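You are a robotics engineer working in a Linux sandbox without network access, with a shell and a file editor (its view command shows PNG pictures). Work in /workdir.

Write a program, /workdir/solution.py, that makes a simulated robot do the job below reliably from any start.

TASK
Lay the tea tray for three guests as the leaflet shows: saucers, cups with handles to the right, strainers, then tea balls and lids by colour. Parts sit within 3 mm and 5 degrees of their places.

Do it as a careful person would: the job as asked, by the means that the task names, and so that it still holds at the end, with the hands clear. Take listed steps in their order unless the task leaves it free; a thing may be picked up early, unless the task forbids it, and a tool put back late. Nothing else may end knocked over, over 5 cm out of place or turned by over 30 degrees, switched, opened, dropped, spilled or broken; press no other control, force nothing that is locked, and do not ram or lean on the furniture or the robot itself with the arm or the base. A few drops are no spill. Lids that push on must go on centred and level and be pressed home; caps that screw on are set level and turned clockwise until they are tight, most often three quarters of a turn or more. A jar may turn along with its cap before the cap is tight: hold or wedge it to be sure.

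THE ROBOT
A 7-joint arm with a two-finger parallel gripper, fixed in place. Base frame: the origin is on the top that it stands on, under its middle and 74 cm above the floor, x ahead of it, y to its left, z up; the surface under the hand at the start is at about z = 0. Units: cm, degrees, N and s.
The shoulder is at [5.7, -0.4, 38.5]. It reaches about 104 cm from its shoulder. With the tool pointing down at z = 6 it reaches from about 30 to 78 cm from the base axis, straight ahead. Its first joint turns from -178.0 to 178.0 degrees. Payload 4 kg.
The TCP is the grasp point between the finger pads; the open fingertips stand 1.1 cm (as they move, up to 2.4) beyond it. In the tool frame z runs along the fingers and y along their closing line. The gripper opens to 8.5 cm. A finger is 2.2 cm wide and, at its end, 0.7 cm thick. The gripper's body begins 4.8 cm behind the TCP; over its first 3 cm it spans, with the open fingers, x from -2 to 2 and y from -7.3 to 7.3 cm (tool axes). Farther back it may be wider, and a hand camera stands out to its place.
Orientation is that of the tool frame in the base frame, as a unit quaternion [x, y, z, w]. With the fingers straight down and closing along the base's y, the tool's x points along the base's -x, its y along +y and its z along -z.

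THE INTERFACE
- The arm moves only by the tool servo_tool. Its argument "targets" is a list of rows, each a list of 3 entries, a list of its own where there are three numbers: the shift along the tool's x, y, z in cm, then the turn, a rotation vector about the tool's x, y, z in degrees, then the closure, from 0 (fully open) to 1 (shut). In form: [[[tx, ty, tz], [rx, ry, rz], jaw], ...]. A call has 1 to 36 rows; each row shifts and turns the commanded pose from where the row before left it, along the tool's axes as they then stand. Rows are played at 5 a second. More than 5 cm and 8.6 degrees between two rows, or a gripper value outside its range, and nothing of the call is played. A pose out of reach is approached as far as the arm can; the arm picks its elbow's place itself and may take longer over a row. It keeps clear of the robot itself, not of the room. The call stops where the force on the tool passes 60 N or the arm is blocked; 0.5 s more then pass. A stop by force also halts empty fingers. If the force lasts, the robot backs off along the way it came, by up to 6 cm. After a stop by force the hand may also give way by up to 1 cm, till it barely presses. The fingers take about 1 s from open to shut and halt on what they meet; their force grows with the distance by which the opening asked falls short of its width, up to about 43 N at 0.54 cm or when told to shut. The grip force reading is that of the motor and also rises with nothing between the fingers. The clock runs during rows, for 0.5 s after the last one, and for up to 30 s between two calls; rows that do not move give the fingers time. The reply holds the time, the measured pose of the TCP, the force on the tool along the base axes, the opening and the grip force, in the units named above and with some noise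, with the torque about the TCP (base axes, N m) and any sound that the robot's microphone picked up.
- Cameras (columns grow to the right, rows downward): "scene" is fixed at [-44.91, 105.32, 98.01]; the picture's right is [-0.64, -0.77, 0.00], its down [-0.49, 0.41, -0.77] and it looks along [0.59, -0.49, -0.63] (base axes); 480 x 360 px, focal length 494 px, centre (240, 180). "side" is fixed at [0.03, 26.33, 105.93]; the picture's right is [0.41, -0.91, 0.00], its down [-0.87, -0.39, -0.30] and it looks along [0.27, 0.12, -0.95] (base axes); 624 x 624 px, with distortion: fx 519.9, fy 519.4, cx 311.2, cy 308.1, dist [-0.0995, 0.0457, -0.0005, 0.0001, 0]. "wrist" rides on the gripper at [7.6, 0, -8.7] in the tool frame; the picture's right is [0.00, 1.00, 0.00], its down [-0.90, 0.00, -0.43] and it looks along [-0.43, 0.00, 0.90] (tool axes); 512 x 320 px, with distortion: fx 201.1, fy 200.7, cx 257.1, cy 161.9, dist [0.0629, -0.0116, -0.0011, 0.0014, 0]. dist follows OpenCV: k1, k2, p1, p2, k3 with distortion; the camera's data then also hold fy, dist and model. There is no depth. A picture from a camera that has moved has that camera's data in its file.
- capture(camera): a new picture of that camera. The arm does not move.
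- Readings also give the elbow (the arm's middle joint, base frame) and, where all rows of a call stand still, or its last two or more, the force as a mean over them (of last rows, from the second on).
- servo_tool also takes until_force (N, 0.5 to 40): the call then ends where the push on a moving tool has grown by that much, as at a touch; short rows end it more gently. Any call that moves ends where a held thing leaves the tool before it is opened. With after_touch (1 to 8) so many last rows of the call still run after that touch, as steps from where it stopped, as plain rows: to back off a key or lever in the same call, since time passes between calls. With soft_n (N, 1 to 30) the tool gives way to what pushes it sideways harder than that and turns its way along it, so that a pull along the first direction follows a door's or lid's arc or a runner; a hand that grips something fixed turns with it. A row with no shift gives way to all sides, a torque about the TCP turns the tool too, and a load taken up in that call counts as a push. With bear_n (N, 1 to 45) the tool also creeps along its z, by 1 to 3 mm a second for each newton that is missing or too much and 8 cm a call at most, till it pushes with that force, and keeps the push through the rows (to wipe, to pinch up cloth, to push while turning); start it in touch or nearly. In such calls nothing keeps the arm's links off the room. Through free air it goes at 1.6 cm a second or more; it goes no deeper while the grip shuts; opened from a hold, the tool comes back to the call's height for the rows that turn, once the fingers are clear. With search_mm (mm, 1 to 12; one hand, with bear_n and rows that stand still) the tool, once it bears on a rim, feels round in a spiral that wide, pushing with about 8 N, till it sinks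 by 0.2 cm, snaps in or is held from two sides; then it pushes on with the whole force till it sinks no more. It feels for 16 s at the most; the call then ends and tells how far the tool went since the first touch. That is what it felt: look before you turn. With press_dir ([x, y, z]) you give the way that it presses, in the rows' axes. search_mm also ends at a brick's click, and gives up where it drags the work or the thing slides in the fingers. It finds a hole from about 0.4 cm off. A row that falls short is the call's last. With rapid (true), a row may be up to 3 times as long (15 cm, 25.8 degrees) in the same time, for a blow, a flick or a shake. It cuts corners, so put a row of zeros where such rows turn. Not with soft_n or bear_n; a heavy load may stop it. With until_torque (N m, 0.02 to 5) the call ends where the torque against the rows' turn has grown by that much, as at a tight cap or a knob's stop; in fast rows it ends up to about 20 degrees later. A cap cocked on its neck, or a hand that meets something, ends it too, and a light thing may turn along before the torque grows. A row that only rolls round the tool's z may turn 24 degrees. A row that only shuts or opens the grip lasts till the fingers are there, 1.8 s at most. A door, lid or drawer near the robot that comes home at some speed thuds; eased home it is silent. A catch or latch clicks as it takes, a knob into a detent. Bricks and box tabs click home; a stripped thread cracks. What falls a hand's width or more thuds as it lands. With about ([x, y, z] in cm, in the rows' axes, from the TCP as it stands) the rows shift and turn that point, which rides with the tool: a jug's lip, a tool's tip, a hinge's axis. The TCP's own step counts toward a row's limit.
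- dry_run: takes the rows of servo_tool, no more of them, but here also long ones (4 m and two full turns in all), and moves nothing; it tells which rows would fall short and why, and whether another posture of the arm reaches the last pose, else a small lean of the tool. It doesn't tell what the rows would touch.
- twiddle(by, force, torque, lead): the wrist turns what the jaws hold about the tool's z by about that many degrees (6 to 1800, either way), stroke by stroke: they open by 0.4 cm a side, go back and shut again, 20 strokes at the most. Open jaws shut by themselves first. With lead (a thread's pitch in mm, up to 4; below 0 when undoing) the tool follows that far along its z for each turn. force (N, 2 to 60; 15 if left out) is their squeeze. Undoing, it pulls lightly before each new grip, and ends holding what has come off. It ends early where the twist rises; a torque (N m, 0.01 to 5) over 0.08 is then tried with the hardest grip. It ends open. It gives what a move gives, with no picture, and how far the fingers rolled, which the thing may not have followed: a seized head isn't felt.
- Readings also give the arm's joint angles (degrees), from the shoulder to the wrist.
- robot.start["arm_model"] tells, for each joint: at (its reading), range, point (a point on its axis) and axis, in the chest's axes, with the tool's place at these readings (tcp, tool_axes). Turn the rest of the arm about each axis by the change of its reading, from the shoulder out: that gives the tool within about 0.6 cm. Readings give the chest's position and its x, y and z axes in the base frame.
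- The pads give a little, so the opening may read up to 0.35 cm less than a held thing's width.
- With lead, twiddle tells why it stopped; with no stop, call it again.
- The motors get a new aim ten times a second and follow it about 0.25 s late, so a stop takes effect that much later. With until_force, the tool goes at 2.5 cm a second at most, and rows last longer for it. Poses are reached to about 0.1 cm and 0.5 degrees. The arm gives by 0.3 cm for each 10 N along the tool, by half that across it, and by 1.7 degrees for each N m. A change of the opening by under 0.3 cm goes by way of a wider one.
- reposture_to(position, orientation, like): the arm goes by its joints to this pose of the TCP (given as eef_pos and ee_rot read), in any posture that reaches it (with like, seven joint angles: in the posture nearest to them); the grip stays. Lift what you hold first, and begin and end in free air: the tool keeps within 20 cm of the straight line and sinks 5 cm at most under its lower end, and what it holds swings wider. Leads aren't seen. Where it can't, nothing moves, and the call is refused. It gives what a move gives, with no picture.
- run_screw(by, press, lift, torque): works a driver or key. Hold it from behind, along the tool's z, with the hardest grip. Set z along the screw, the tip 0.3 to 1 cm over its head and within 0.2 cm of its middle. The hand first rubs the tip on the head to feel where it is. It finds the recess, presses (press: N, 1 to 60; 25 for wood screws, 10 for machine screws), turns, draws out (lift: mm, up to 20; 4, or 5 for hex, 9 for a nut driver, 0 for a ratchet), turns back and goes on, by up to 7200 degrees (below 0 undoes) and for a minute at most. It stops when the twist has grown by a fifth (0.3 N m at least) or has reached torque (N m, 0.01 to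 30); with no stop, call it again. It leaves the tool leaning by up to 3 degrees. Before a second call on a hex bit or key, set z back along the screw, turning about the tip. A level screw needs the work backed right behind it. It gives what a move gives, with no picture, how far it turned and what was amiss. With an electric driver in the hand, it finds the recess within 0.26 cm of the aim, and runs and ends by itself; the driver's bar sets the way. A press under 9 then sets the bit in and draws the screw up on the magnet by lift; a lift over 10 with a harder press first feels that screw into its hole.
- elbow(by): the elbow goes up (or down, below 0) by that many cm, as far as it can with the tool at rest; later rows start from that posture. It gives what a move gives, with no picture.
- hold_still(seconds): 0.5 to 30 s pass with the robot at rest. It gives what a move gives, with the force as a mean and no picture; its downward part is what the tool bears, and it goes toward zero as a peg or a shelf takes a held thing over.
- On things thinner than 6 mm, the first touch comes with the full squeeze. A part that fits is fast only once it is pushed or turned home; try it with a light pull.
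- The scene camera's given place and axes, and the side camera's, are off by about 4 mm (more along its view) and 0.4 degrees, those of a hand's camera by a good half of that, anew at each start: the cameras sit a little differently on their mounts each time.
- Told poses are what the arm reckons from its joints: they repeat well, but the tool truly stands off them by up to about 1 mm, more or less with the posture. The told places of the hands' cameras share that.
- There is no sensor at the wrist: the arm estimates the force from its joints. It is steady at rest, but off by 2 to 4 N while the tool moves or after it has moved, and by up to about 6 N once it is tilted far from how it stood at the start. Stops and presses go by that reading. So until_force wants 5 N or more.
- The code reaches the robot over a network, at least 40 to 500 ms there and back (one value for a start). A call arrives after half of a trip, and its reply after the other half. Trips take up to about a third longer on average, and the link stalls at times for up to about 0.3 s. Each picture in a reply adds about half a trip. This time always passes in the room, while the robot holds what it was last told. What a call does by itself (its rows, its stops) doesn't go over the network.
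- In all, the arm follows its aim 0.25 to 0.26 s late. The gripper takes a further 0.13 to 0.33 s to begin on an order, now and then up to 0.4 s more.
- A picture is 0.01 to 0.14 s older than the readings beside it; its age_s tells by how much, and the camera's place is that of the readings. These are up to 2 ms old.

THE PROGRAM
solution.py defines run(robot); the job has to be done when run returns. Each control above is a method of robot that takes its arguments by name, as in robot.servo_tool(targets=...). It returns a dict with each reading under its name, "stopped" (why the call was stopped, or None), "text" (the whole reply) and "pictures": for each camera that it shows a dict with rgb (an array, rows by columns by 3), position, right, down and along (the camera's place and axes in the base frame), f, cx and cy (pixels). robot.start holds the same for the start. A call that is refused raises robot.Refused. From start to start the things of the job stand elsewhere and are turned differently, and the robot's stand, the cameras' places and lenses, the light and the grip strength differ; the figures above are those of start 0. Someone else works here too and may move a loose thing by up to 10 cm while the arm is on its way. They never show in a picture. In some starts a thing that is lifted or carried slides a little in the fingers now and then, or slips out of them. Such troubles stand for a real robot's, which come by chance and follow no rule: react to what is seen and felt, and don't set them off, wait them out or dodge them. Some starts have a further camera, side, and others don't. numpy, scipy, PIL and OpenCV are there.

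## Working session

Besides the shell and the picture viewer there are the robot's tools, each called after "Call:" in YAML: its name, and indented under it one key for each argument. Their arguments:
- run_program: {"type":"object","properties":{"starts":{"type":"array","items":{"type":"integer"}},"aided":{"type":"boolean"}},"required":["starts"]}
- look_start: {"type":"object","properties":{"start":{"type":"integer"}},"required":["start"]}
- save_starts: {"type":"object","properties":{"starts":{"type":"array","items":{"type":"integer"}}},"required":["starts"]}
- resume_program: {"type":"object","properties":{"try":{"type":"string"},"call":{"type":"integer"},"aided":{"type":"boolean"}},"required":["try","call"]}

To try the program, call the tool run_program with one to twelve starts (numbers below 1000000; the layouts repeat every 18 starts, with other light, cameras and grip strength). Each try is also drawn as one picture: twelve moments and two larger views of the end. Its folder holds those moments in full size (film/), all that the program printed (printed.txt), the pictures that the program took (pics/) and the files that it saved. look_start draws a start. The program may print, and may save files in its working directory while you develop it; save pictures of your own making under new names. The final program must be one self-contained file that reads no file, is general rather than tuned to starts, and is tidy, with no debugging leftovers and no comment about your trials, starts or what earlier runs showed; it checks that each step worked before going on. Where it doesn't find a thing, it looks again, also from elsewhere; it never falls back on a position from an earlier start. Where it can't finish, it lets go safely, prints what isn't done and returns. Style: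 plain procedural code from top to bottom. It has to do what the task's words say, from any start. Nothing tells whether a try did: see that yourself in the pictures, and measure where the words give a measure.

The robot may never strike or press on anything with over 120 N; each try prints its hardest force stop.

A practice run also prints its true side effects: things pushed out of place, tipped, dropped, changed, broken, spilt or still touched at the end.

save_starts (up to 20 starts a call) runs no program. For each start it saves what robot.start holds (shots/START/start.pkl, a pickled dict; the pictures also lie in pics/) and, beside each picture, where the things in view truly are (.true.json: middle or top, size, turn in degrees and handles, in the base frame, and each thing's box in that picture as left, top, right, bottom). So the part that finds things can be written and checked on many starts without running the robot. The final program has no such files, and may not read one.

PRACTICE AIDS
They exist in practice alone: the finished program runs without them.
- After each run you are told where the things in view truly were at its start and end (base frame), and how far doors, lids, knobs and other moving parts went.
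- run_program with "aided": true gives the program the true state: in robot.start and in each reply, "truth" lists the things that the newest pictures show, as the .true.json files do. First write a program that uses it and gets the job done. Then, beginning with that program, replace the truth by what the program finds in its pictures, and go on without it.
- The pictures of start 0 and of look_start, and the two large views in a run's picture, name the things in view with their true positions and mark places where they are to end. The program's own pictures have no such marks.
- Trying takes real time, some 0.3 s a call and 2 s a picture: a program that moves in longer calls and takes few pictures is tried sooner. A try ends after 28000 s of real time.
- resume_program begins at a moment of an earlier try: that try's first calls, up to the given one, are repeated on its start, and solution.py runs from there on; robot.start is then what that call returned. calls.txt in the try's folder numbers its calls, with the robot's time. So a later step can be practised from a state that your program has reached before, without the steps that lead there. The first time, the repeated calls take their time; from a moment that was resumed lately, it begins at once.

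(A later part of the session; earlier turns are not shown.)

View /workdir/pics/g0.png

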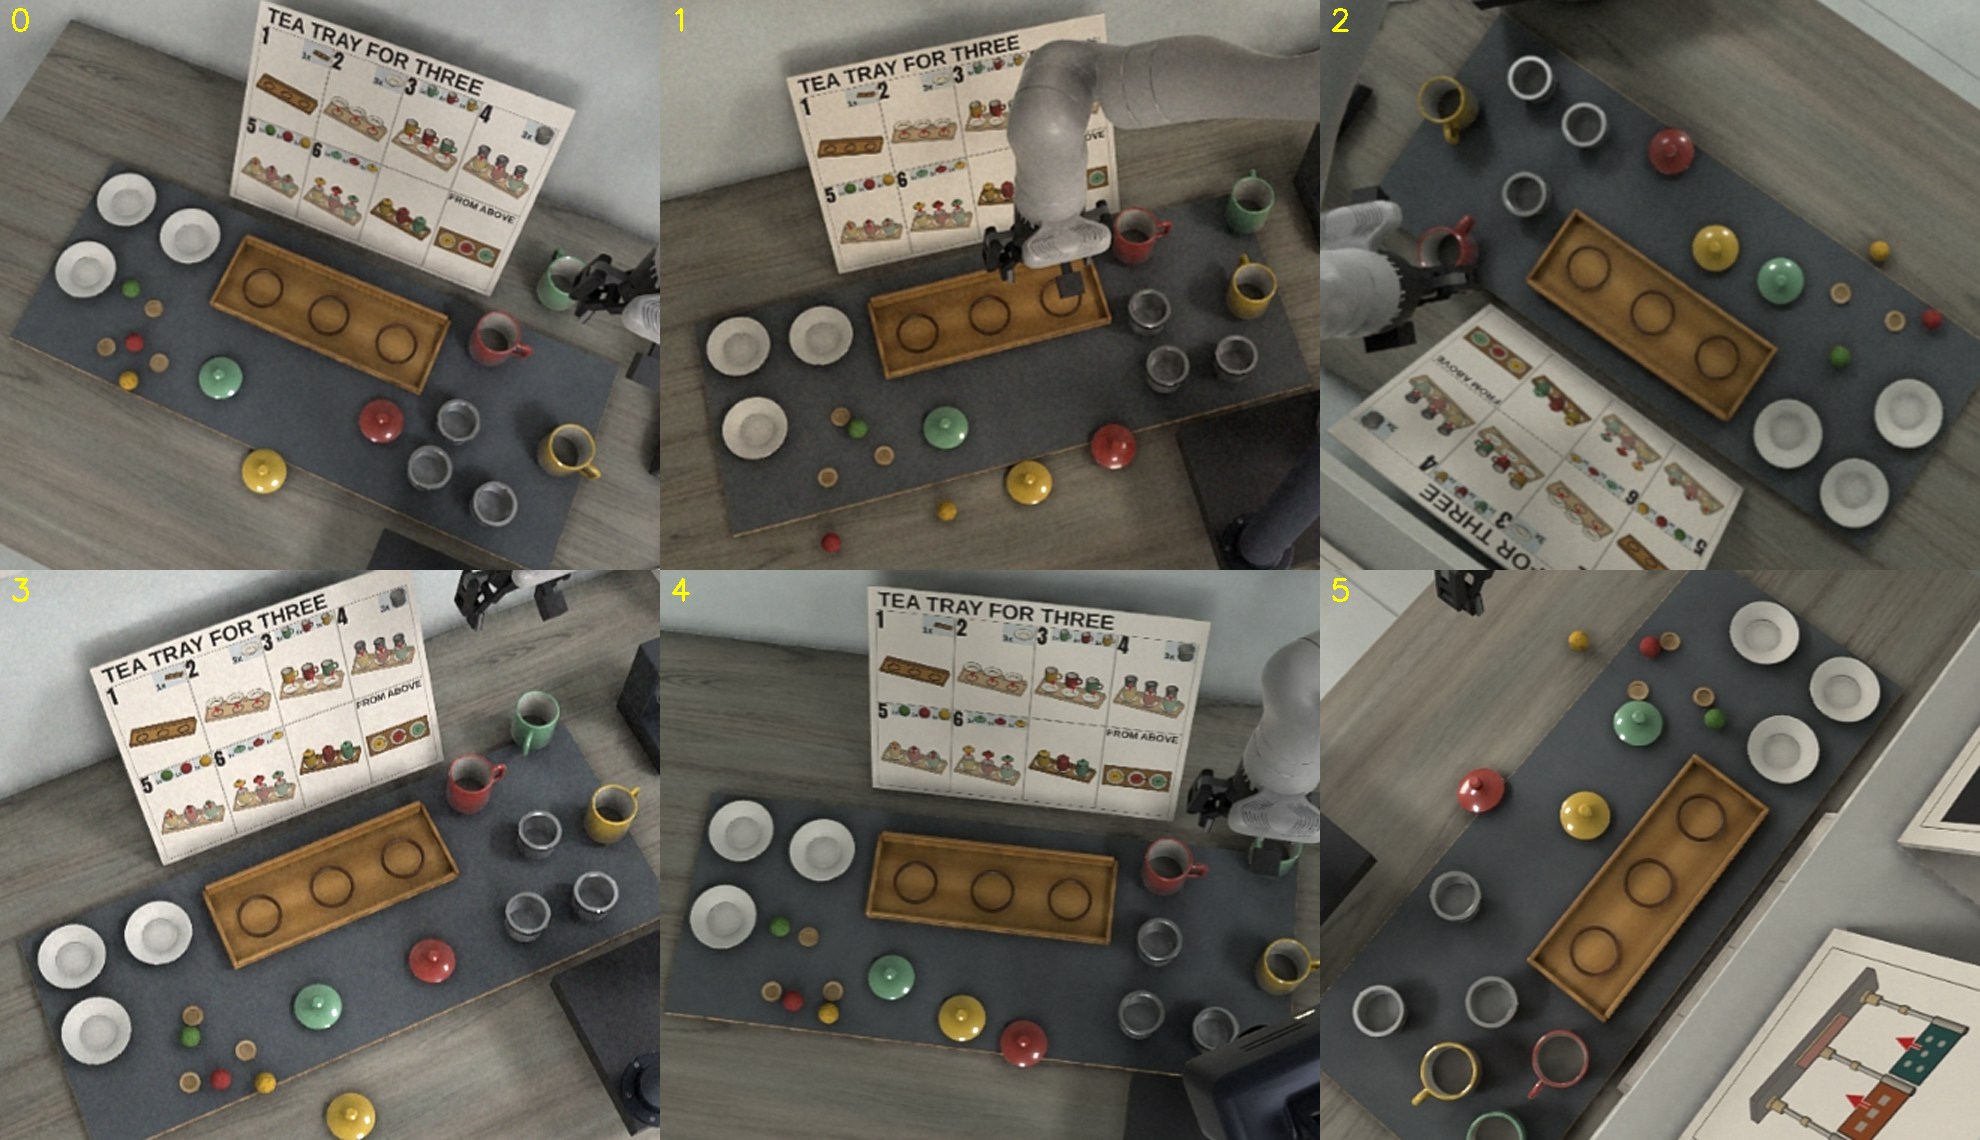

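View /workdir/pics/g1.png

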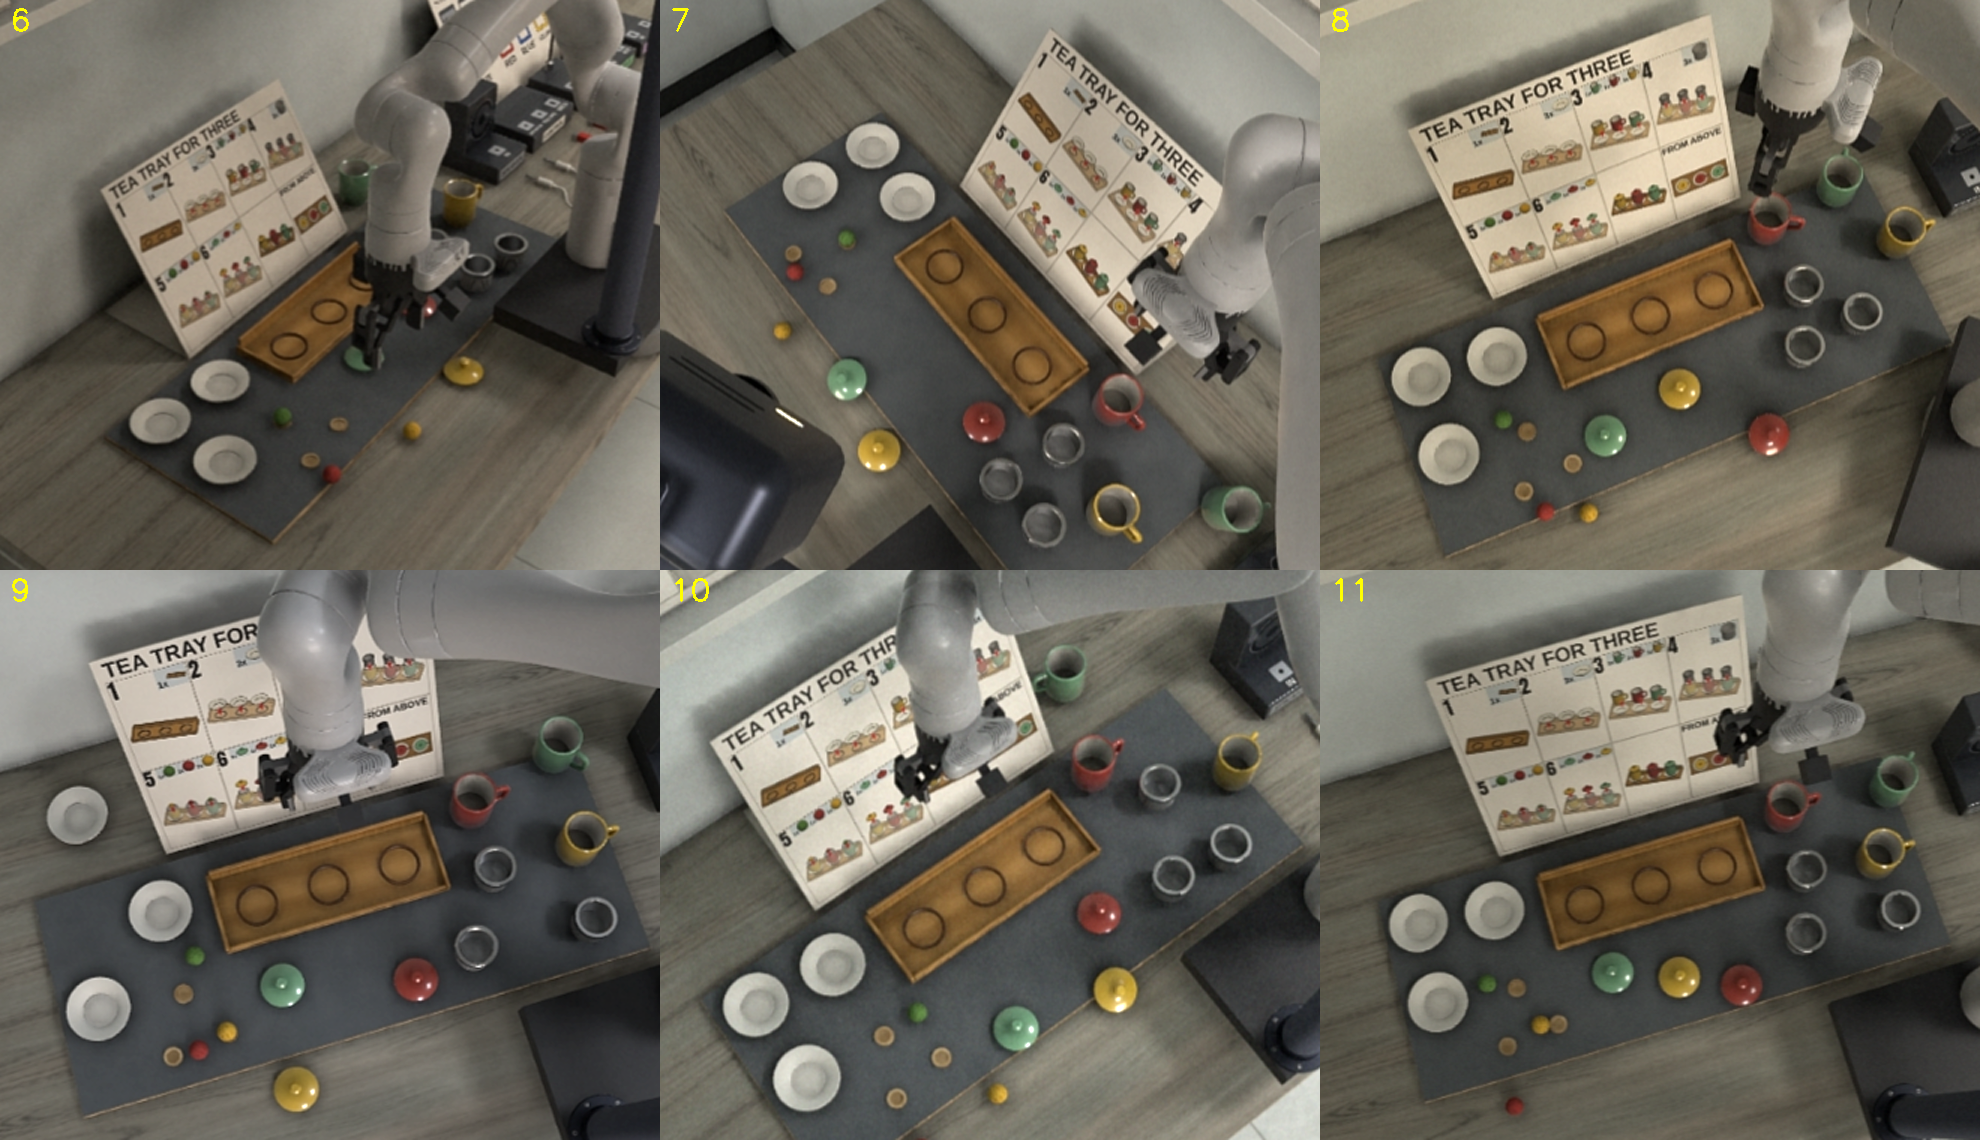

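View /workdir/pics/g2.png

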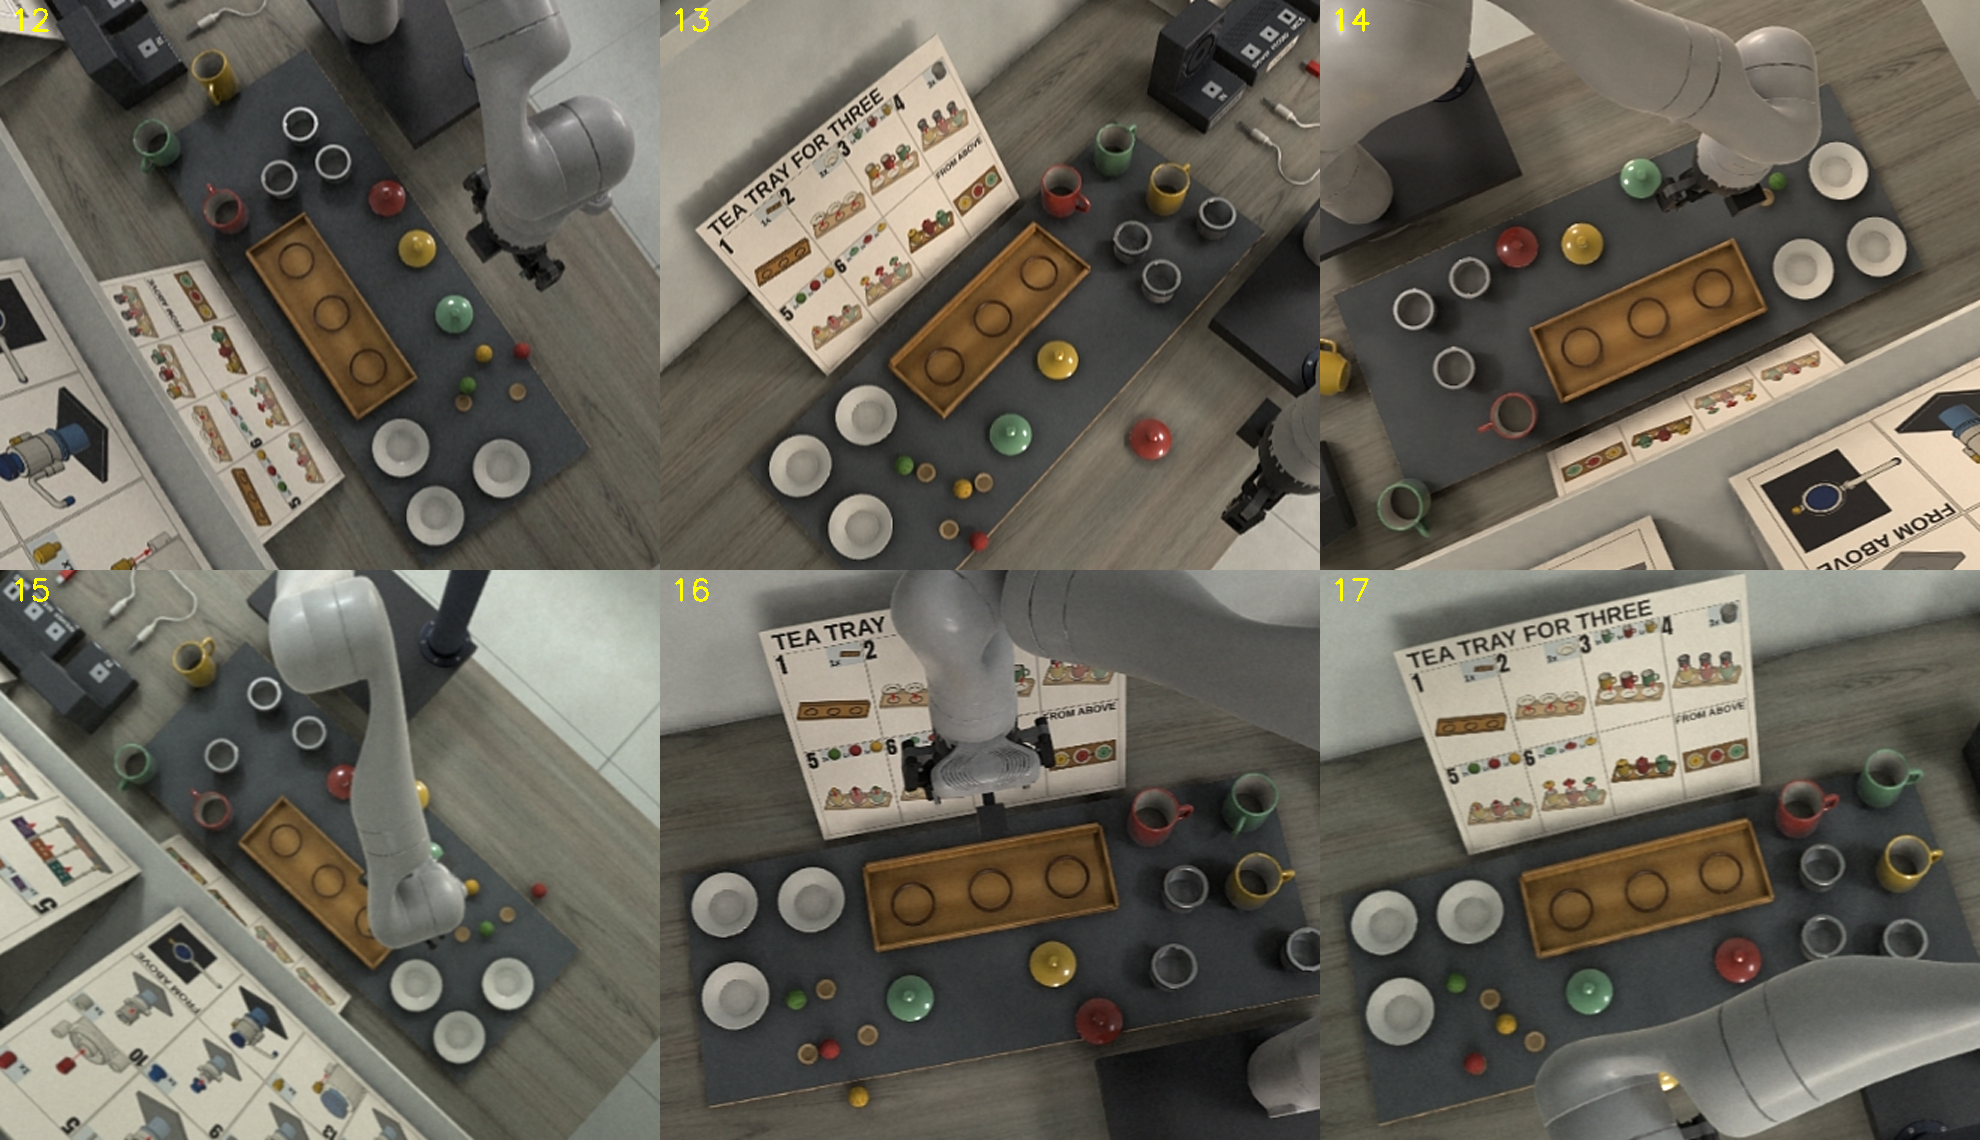

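```bash
cd /workdir; cat > base.py <<'E'
import numpy as np, cv2, pickle, json
from scipy.spatial.transform import Rotation as Rot, Slerp
def pose_of(r): return np.array(r['eef_pos'],float), Rot.from_quat(r['ee_rot']).as_matrix()
def frame(z,y):
    z=np.array(z,float);z/=np.linalg.norm(z);y=np.array(y,float);y-=z*(y@z);y/=np.linalg.norm(y)
    return np.stack([np.cross(y,z),y,z],1)
def down(yaw):
    a=np.radians(yaw); return frame([0,0,-1],[-np.sin(a),np.cos(a),0])
def rows_to(p0,R0,p1,R1,jaw,step=4.0,turn=8.0):
    rv=Rot.from_matrix(R0.T@R1).as_rotvec()
    n=int(max(1,np.ceil(np.linalg.norm(p1-p0)/step),np.ceil(np.degrees(np.linalg.norm(rv))/turn)))
    rows=[];R=R0;dR=Rot.from_rotvec(rv/n).as_matrix()
    for i in range(n):
        rows.append([list(map(float,R.T@(p1-p0)/n)),list(map(float,np.degrees(rv/n))),float(jaw)]);R=R@dR
    return rows
class A: pass
S=A()
def init(robot): S.robot=robot;S.r=robot.start;S.jaw=0;S.n=0
def go(p,R=None,jaw=None,step=4.0,turn=8.0,**k):
    p0,R0=pose_of(S.r)
    if R is None:R=R0
    if jaw is not None:S.jaw=jaw
    rows=rows_to(p0,R0,np.array(p,float),R,S.jaw,step,turn)
    for i in range(0,len(rows),36):
        S.r=S.robot.servo_tool(targets=rows[i:i+36],**k)
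    q,Q=pose_of(S.r)
    print('go',np.round(p,2),'err',np.round(q-p,2),round(np.degrees(Rot.from_matrix(Q.T@R).magnitude()),2),'F',S.r['force'],'gap',S.r['finger_gap'],S.r['grip_force'],S.r['stopped'],S.r['joint angles'],list(S.r.get('pictures',{})),'t',S.r['time'])
    return S.r
def grip(j,n=1):
    S.jaw=j;S.r=S.robot.servo_tool(targets=[[[0,0,0],[0,0,0],float(j)]]*n);print('grip',j,S.r['finger_gap'],S.r['grip_force'],S.r['force'],S.r['stopped'],S.r['time']);return S.r
def snap(name,c='wrist'):
    r=S.robot.capture(camera=c)
    d=dict(r['pictures'][c]);d['eef_pos']=r.get('eef_pos');d['ee_rot']=r.get('ee_rot');d['truth']=r.get('truth')
    pickle.dump(d,open(f'{name}.pkl','wb'));return r
E
cat base.py > solution.py; cat >> solution.py <<'E'
def run(robot):
    init(robot)
    print(robot.start.keys())
    r=go([33,40,28],down(0)); print(r['text']); print(r.keys())
    r=snap('a0'); print(r['text'],r.keys())
    go([36,62,14],down(50)); snap('a1')
    go([36,60,9],down(50)); snap('a2')
    # low side views
    R=down(50)@Rot.from_euler('y',-35,degrees=True).as_matrix()
    go([36,58,14],down(50))
    go([37,59,7],R); snap('a3')
    go([30,50,16],down(0))
    go([25,50,8],down(0)); snap('a4')
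    go([25,50,16],down(0))
    go([38,40,10],down(0)); snap('a5')
    go([38,40,18],down(0))
    go([31,18,11],down(0)); snap('a6')
    go([43,16,14],down(0)); snap('a7')
    for j in (0.25,0.5,0.75,1.0):
        grip(j); snap('j%d'%(j*100))
E
```

```text
(no output)
```

Call:
run_program:
  starts: [0]
  aided: true

```text
start 0: the program ran to its end; ended at 41 s after 28 calls; force stops 0; side effects: none; picture: runs/003_start0/film.png
truly, at the start (base frame, cm): bamboo tea tray middle [37.8, 40.0, 2.4], turned -90.0 degrees; saucer middle [41.8, 75.0, 1.9], turned -90.0 degrees; yellow tea cup middle [31.2, 2.2, 4.5], turned -109.0 degrees; tea strainer middle [29.7, 17.8, 3.2], turned -173.0 degrees; yellow tea ball middle [17.1, 61.4, 2.2], turned -47.0 degrees; yellow cup lid middle [13.5, 39.0, 1.8], turned -24.0 degrees; saucer middle [29.3, 75.0, 1.9], turned -90.0 degrees; red tea cup middle [42.3, 16.2, 4.5], turned -90.0 degrees; tea strainer middle [22.3, 19.0, 3.2], turned -90.0 degrees; red tea ball middle [22.4, 63.3, 2.2], turned 118.0 degrees; red cup lid middle [26.3, 27.2, 2.6], turned -88.0 degrees; saucer middle [40.3, 63.5, 1.9], turned -90.0 degrees; green tea cup middle [55.8, 11.8, 3.6], turned 30.0 degrees; tea strainer middle [21.3, 9.5, 3.2], turned -90.0 degrees; green tea ball middle [29.5, 67.6, 2.2], turned -74.0 degrees; green cup lid middle [22.8, 50.0, 2.6], turned -90.0 degrees
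truly, at the end (base frame, cm): bamboo tea tray middle [37.8, 40.0, 2.4], turned -90.0 degrees; saucer middle [41.8, 75.0, 1.9], turned -90.0 degrees; yellow tea cup middle [31.2, 2.2, 4.5], turned -109.0 degrees; tea strainer middle [29.7, 17.8, 3.2], turned -173.0 degrees; yellow tea ball middle [17.1, 61.4, 2.2], turned -47.0 degrees; yellow cup lid middle [13.5, 39.0, 1.8], turned -24.0 degrees; saucer middle [29.3, 75.0, 1.9], turned -90.0 degrees; red tea cup middle [42.3, 16.2, 4.5], turned -90.0 degrees; tea strainer middle [22.3, 19.0, 3.2], turned -90.0 degrees; red tea ball middle [22.4, 63.3, 2.2], turned 118.0 degrees; red cup lid middle [26.3, 27.2, 2.6], turned -88.0 degrees; saucer middle [40.3, 63.5, 1.9], turned -90.0 degrees; green tea cup middle [55.8, 11.8, 3.6], turned 30.0 degrees; tea strainer middle [21.3, 9.5, 3.2], turned -90.0 degrees; green tea ball middle [29.5, 67.6, 2.2], turned -74.0 degrees; green cup lid middle [22.8, 50.0, 2.6], turned -90.0 degrees
8] err [ 0.03 -0.08  0.04] 0.11 F [-0.3, 0.1, -0.5] gap 8.51 0.0 None [26.8, 39.3, -49.2, 89.1, 31.7, 66.2, 97.4] [] t 3.3
time: 3.3
eef_pos: [33.03, 39.92, 28.04]
ee_rot: [0.0, 1.0, 0.0, 0.001]
force: [-0.3, 0.1, -0.5]
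moment: [0.01, -0.16, -0.24]
finger_gap: 8.51
grip_force: 0.0
joint angles: [26.8, 39.3, -49.2, 89.1, 31.7, 66.2, 97.4]
elbow: [29.81, 11.2, 71.31]
joints allow a turn about the tool's z of: [350.0, -100.0]
chest position: [-0.01, -0.01, 38.49]
chest axes: [[1.0, 0.0, 0.0], [0.0, 1.0, 0.0], [0.0, 0.0, 1.0]]
dict_keys(['stopped', 'text', 'time', 'eef_pos', 'ee_rot', 'force', 'moment', 'finger_gap', 'grip_force', 'joint angles', 'elbow', "joints allow a turn about the tool's z of", 'chest position', 'chest axes', 'truth', 'pictures'])
taken dict_keys(['stopped', 'text', 'taken', 'truth', 'pictures'])
go [36 62 14] err [-0.02  0.03 -0.05] 0.27 F [-0.8, -0.9, -1.4] gap 8.51 0.0 None [52.0, 74.4, -48.7, 38.4, 47.2, 79.4, 149.5] [] t 6.3
go [36 60  9] err [ 0.11 -0.06  0.05] 0.4 F [0.0, -0.7, -1.2] gap 8.51 0.0 None [48.7, 75.5, -47.3, 47.7, 48.3, 71.4, 146.1] [] t 8.5
go [36 58 14] err [-0.07  0.05  0.  ] 0.59 F [-1.4, -1.4, -0.6] gap 8.51 0.1 None [46.3, 70.0, -49.4, 52.9, 48.5, 73.8, 144.9] [] t 10.7
go [37 59  7] err [-0.02  0.    0.03] 0.13 F [-1.7, -1.2, -1.1] gap 8.51 0.1 None [48.0, 63.6, -30.6, 95.1, 114.9, 32.3, 67.9] [] t 13.2
go [30 50 16] err [-0.08  0.06 -0.01] 0.16 F [-0.1, 0.7, -1.9] gap 8.51 0.0 None [39.1, 59.2, -51.2, 80.1, 48.3, 63.8, 82.1] [] t 16.5
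go [25 50  8] err [ 0.04  0.01 -0.04] 0.54 F [-0.7, -0.7, -0.7] gap 8.51 0.1 None [44.9, 63.7, -45.4, 86.9, 53.7, 52.7, 71.3] [] t 18.0
go [25 50 16] err [ 0.03  0.04 -0.1 ] 0.28 F [0.0, -0.8, -2.2] gap 8.51 0.1 None [42.4, 57.7, -51.3, 84.7, 48.4, 61.6, 75.7] [] t 21.1
go [38 40 10] err [-0.11  0.16  0.04] 0.26 F [-0.9, 0.6, -3.0] gap 8.51 0.0 None [24.9, 60.9, -47.8, 91.4, 53.7, 53.3, 87.5] [] t 23.8
go [38 40 18] err [ 0.08 -0.11 -0.11] 0.28 F [-2.1, 1.0, -1.9] gap 8.51 0.0 None [22.0, 54.5, -53.8, 89.2, 48.1, 61.8, 91.6] [] t 26.5
go [31 18 11] err [ 0.08 -0.07 -0.04] 0.38 F [-2.0, -0.7, -1.2] gap 8.51 0.3 None [4.2, 45.4, -43.9, 131.7, 69.9, 31.7, 75.4] [] t 28.9
go [43 16 14] err [-0.01  0.   -0.05] 0.16 F [0.4, 0.0, -1.0] gap 8.51 0.0 None [-10.3, 49.5, -51.7, 113.1, 55.3, 46.3, 106.0] [] t 31.2
grip 0.25 6.44 0.0 [0.8, 0.1, -0.2] None 33.5
grip 0.5 4.23 0.0 [1.0, 0.0, -0.3] None 35.8
grip 0.75 2.13 0.0 [1.2, 0.1, 0.0] None 38.1
grip 1.0 0.0 31.8 [1.0, 0.2, -0.3] None 40.2
```

```bash
cd /workdir; ls -R runs/003_start0 | head -70; cat runs/003_start0/calls.txt | head; ls
```

```text
runs/003_start0:
a0.pkl
a1.pkl
a2.pkl
a3.pkl
a4.pkl
a5.pkl
a6.pkl
a7.pkl
calls.txt
film
film.png
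j100.pkl
j25.pkl
j50.pkl
j75.pkl
pics
printed.txt
solution.py

runs/003_start0/film:
00_0s.png
01_6s.png
02_6s.png
03_13s.png
04_18s.png
05_18s.png
06_24s.png
07_24s.png
08_29s.png
09_36s.png
10_36s.png
11_41s.png

runs/003_start0/pics:
000_scene.json
000_scene.png
000_side.json
000_side.png
000_wrist.json
000_wrist.png
002_wrist.json
002_wrist.png
005_wrist.json
005_wrist.png
007_wrist.json
007_wrist.png
011_wrist.json
011_wrist.png
014_wrist.json
014_wrist.png
019_wrist.json
019_wrist.png
023_wrist.json
023_wrist.png
025_wrist.json
025_wrist.png
027_wrist.json
027_wrist.png
030_wrist.json
030_wrist.png
032_wrist.json
032_wrist.png
034_wrist.json
034_wrist.png
1 3.3 s servo_tool
2 3.7 s capture
3 6.3 s servo_tool
4 6.8 s capture
5 8.5 s servo_tool
6 8.9 s capture
7 10.7 s servo_tool
8 13.2 s servo_tool
9 13.6 s capture
10 16.5 s servo_tool
base.py
cam.py
pics
runs
shots
solution.py
start0
tr.py
```

```bash
cd /workdir; cat > mont.py <<'E'
import sys,pickle,cv2,numpy as np
def load(f):
    if f.endswith('.pkl'): return pickle.load(open(f,'rb'))['rgb']
    return cv2.imread(f)[...,::-1]
def mont(ims,cols,out,scale=1):
    ims=[cv2.resize(np.ascontiguousarray(i),None,fx=scale,fy=scale,interpolation=cv2.INTER_CUBIC) for i in ims]
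    h=max(i.shape[0] for i in ims);w=max(i.shape[1] for i in ims)
    rows=(len(ims)+cols-1)//cols
    M=np.zeros((rows*h,cols*w,3),np.uint8)
    for k,i in enumerate(ims): M[k//cols*h:k//cols*h+i.shape[0],k%cols*w:k%cols*w+i.shape[1]]=i
    cv2.imwrite(out,M[...,::-1])
if __name__=='__main__':
    mont([load(f) for f in sys.argv[3:]],int(sys.argv[1]),'pics/m.png',float(sys.argv[2]))
E
python3 mont.py 2 1.9 runs/003_start0/a{0,2,3,4,6,7}.pkl
```

```text
(no output)
```

View /workdir/pics/m.png

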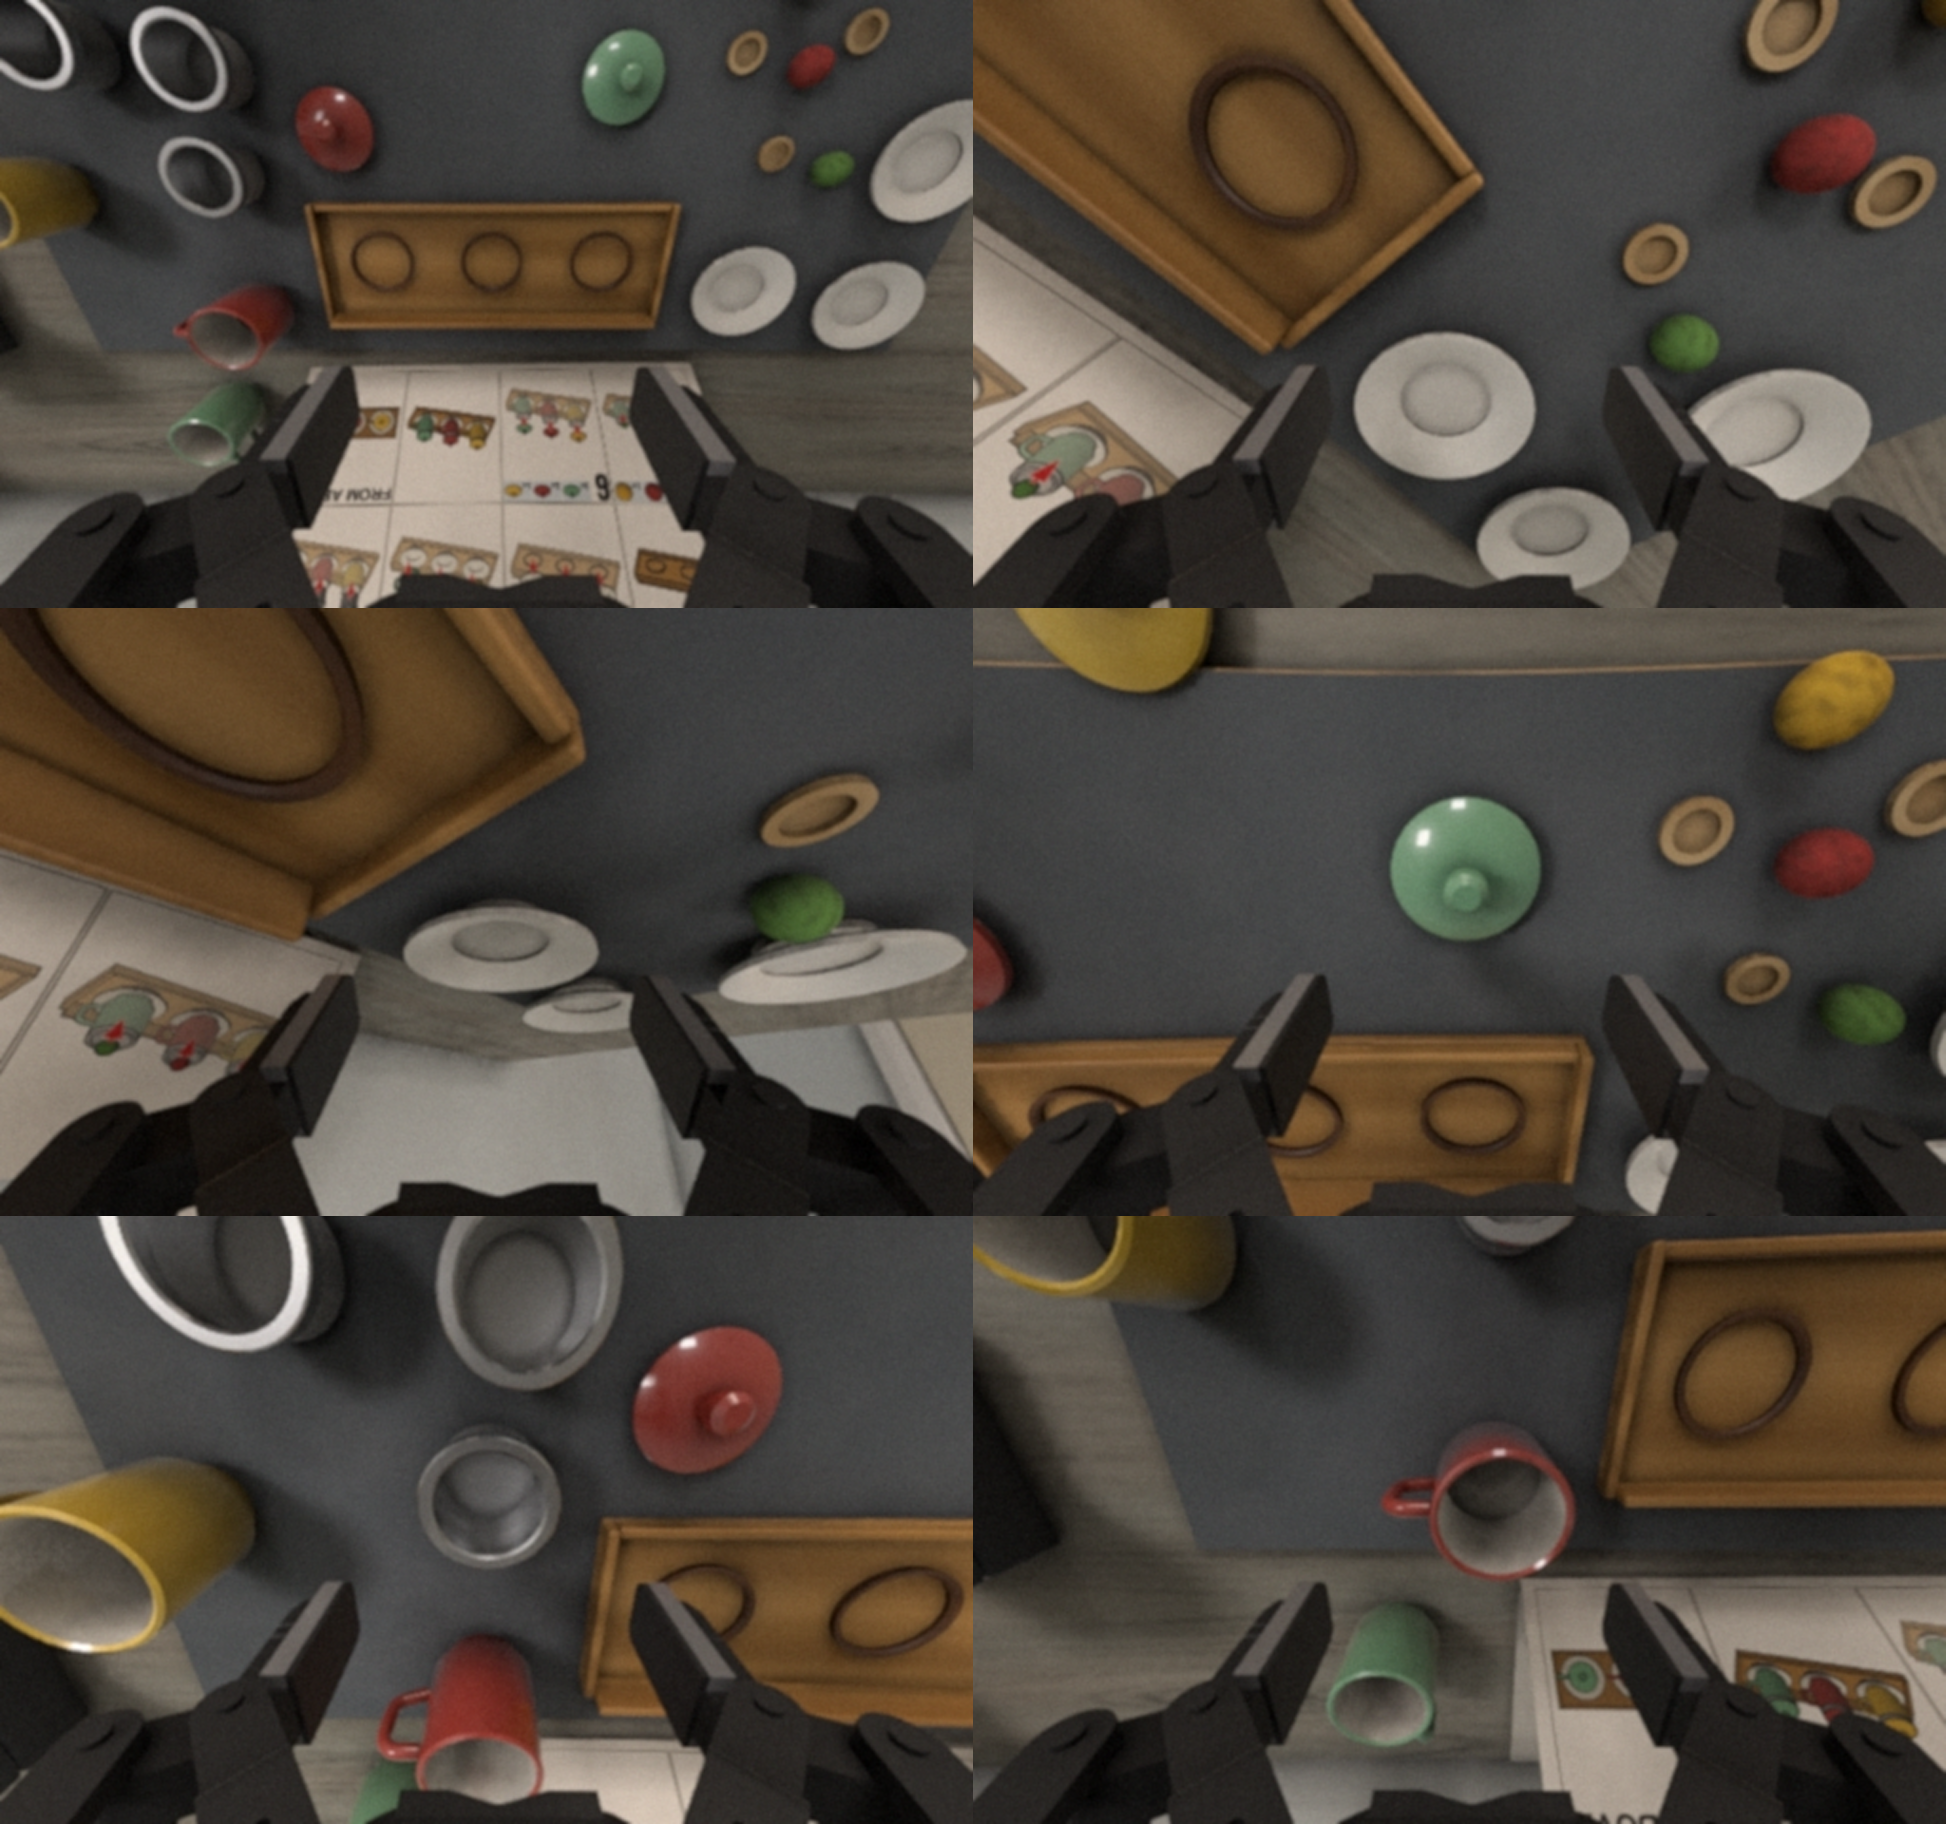

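```bash
cd /workdir; python3 mont.py 4 1.05 shots/{0,2,5,6,8,9,12,14,15,16,17,13}/pics/000_scene.png; cp pics/m.png pics/m1.png; python3 mont.py 2 1.5 shots/{2,14}/pics/000_side.png shots/2/pics/000_wrist.png shots/7/pics/000_wrist.png
```

```text
(no output)
```

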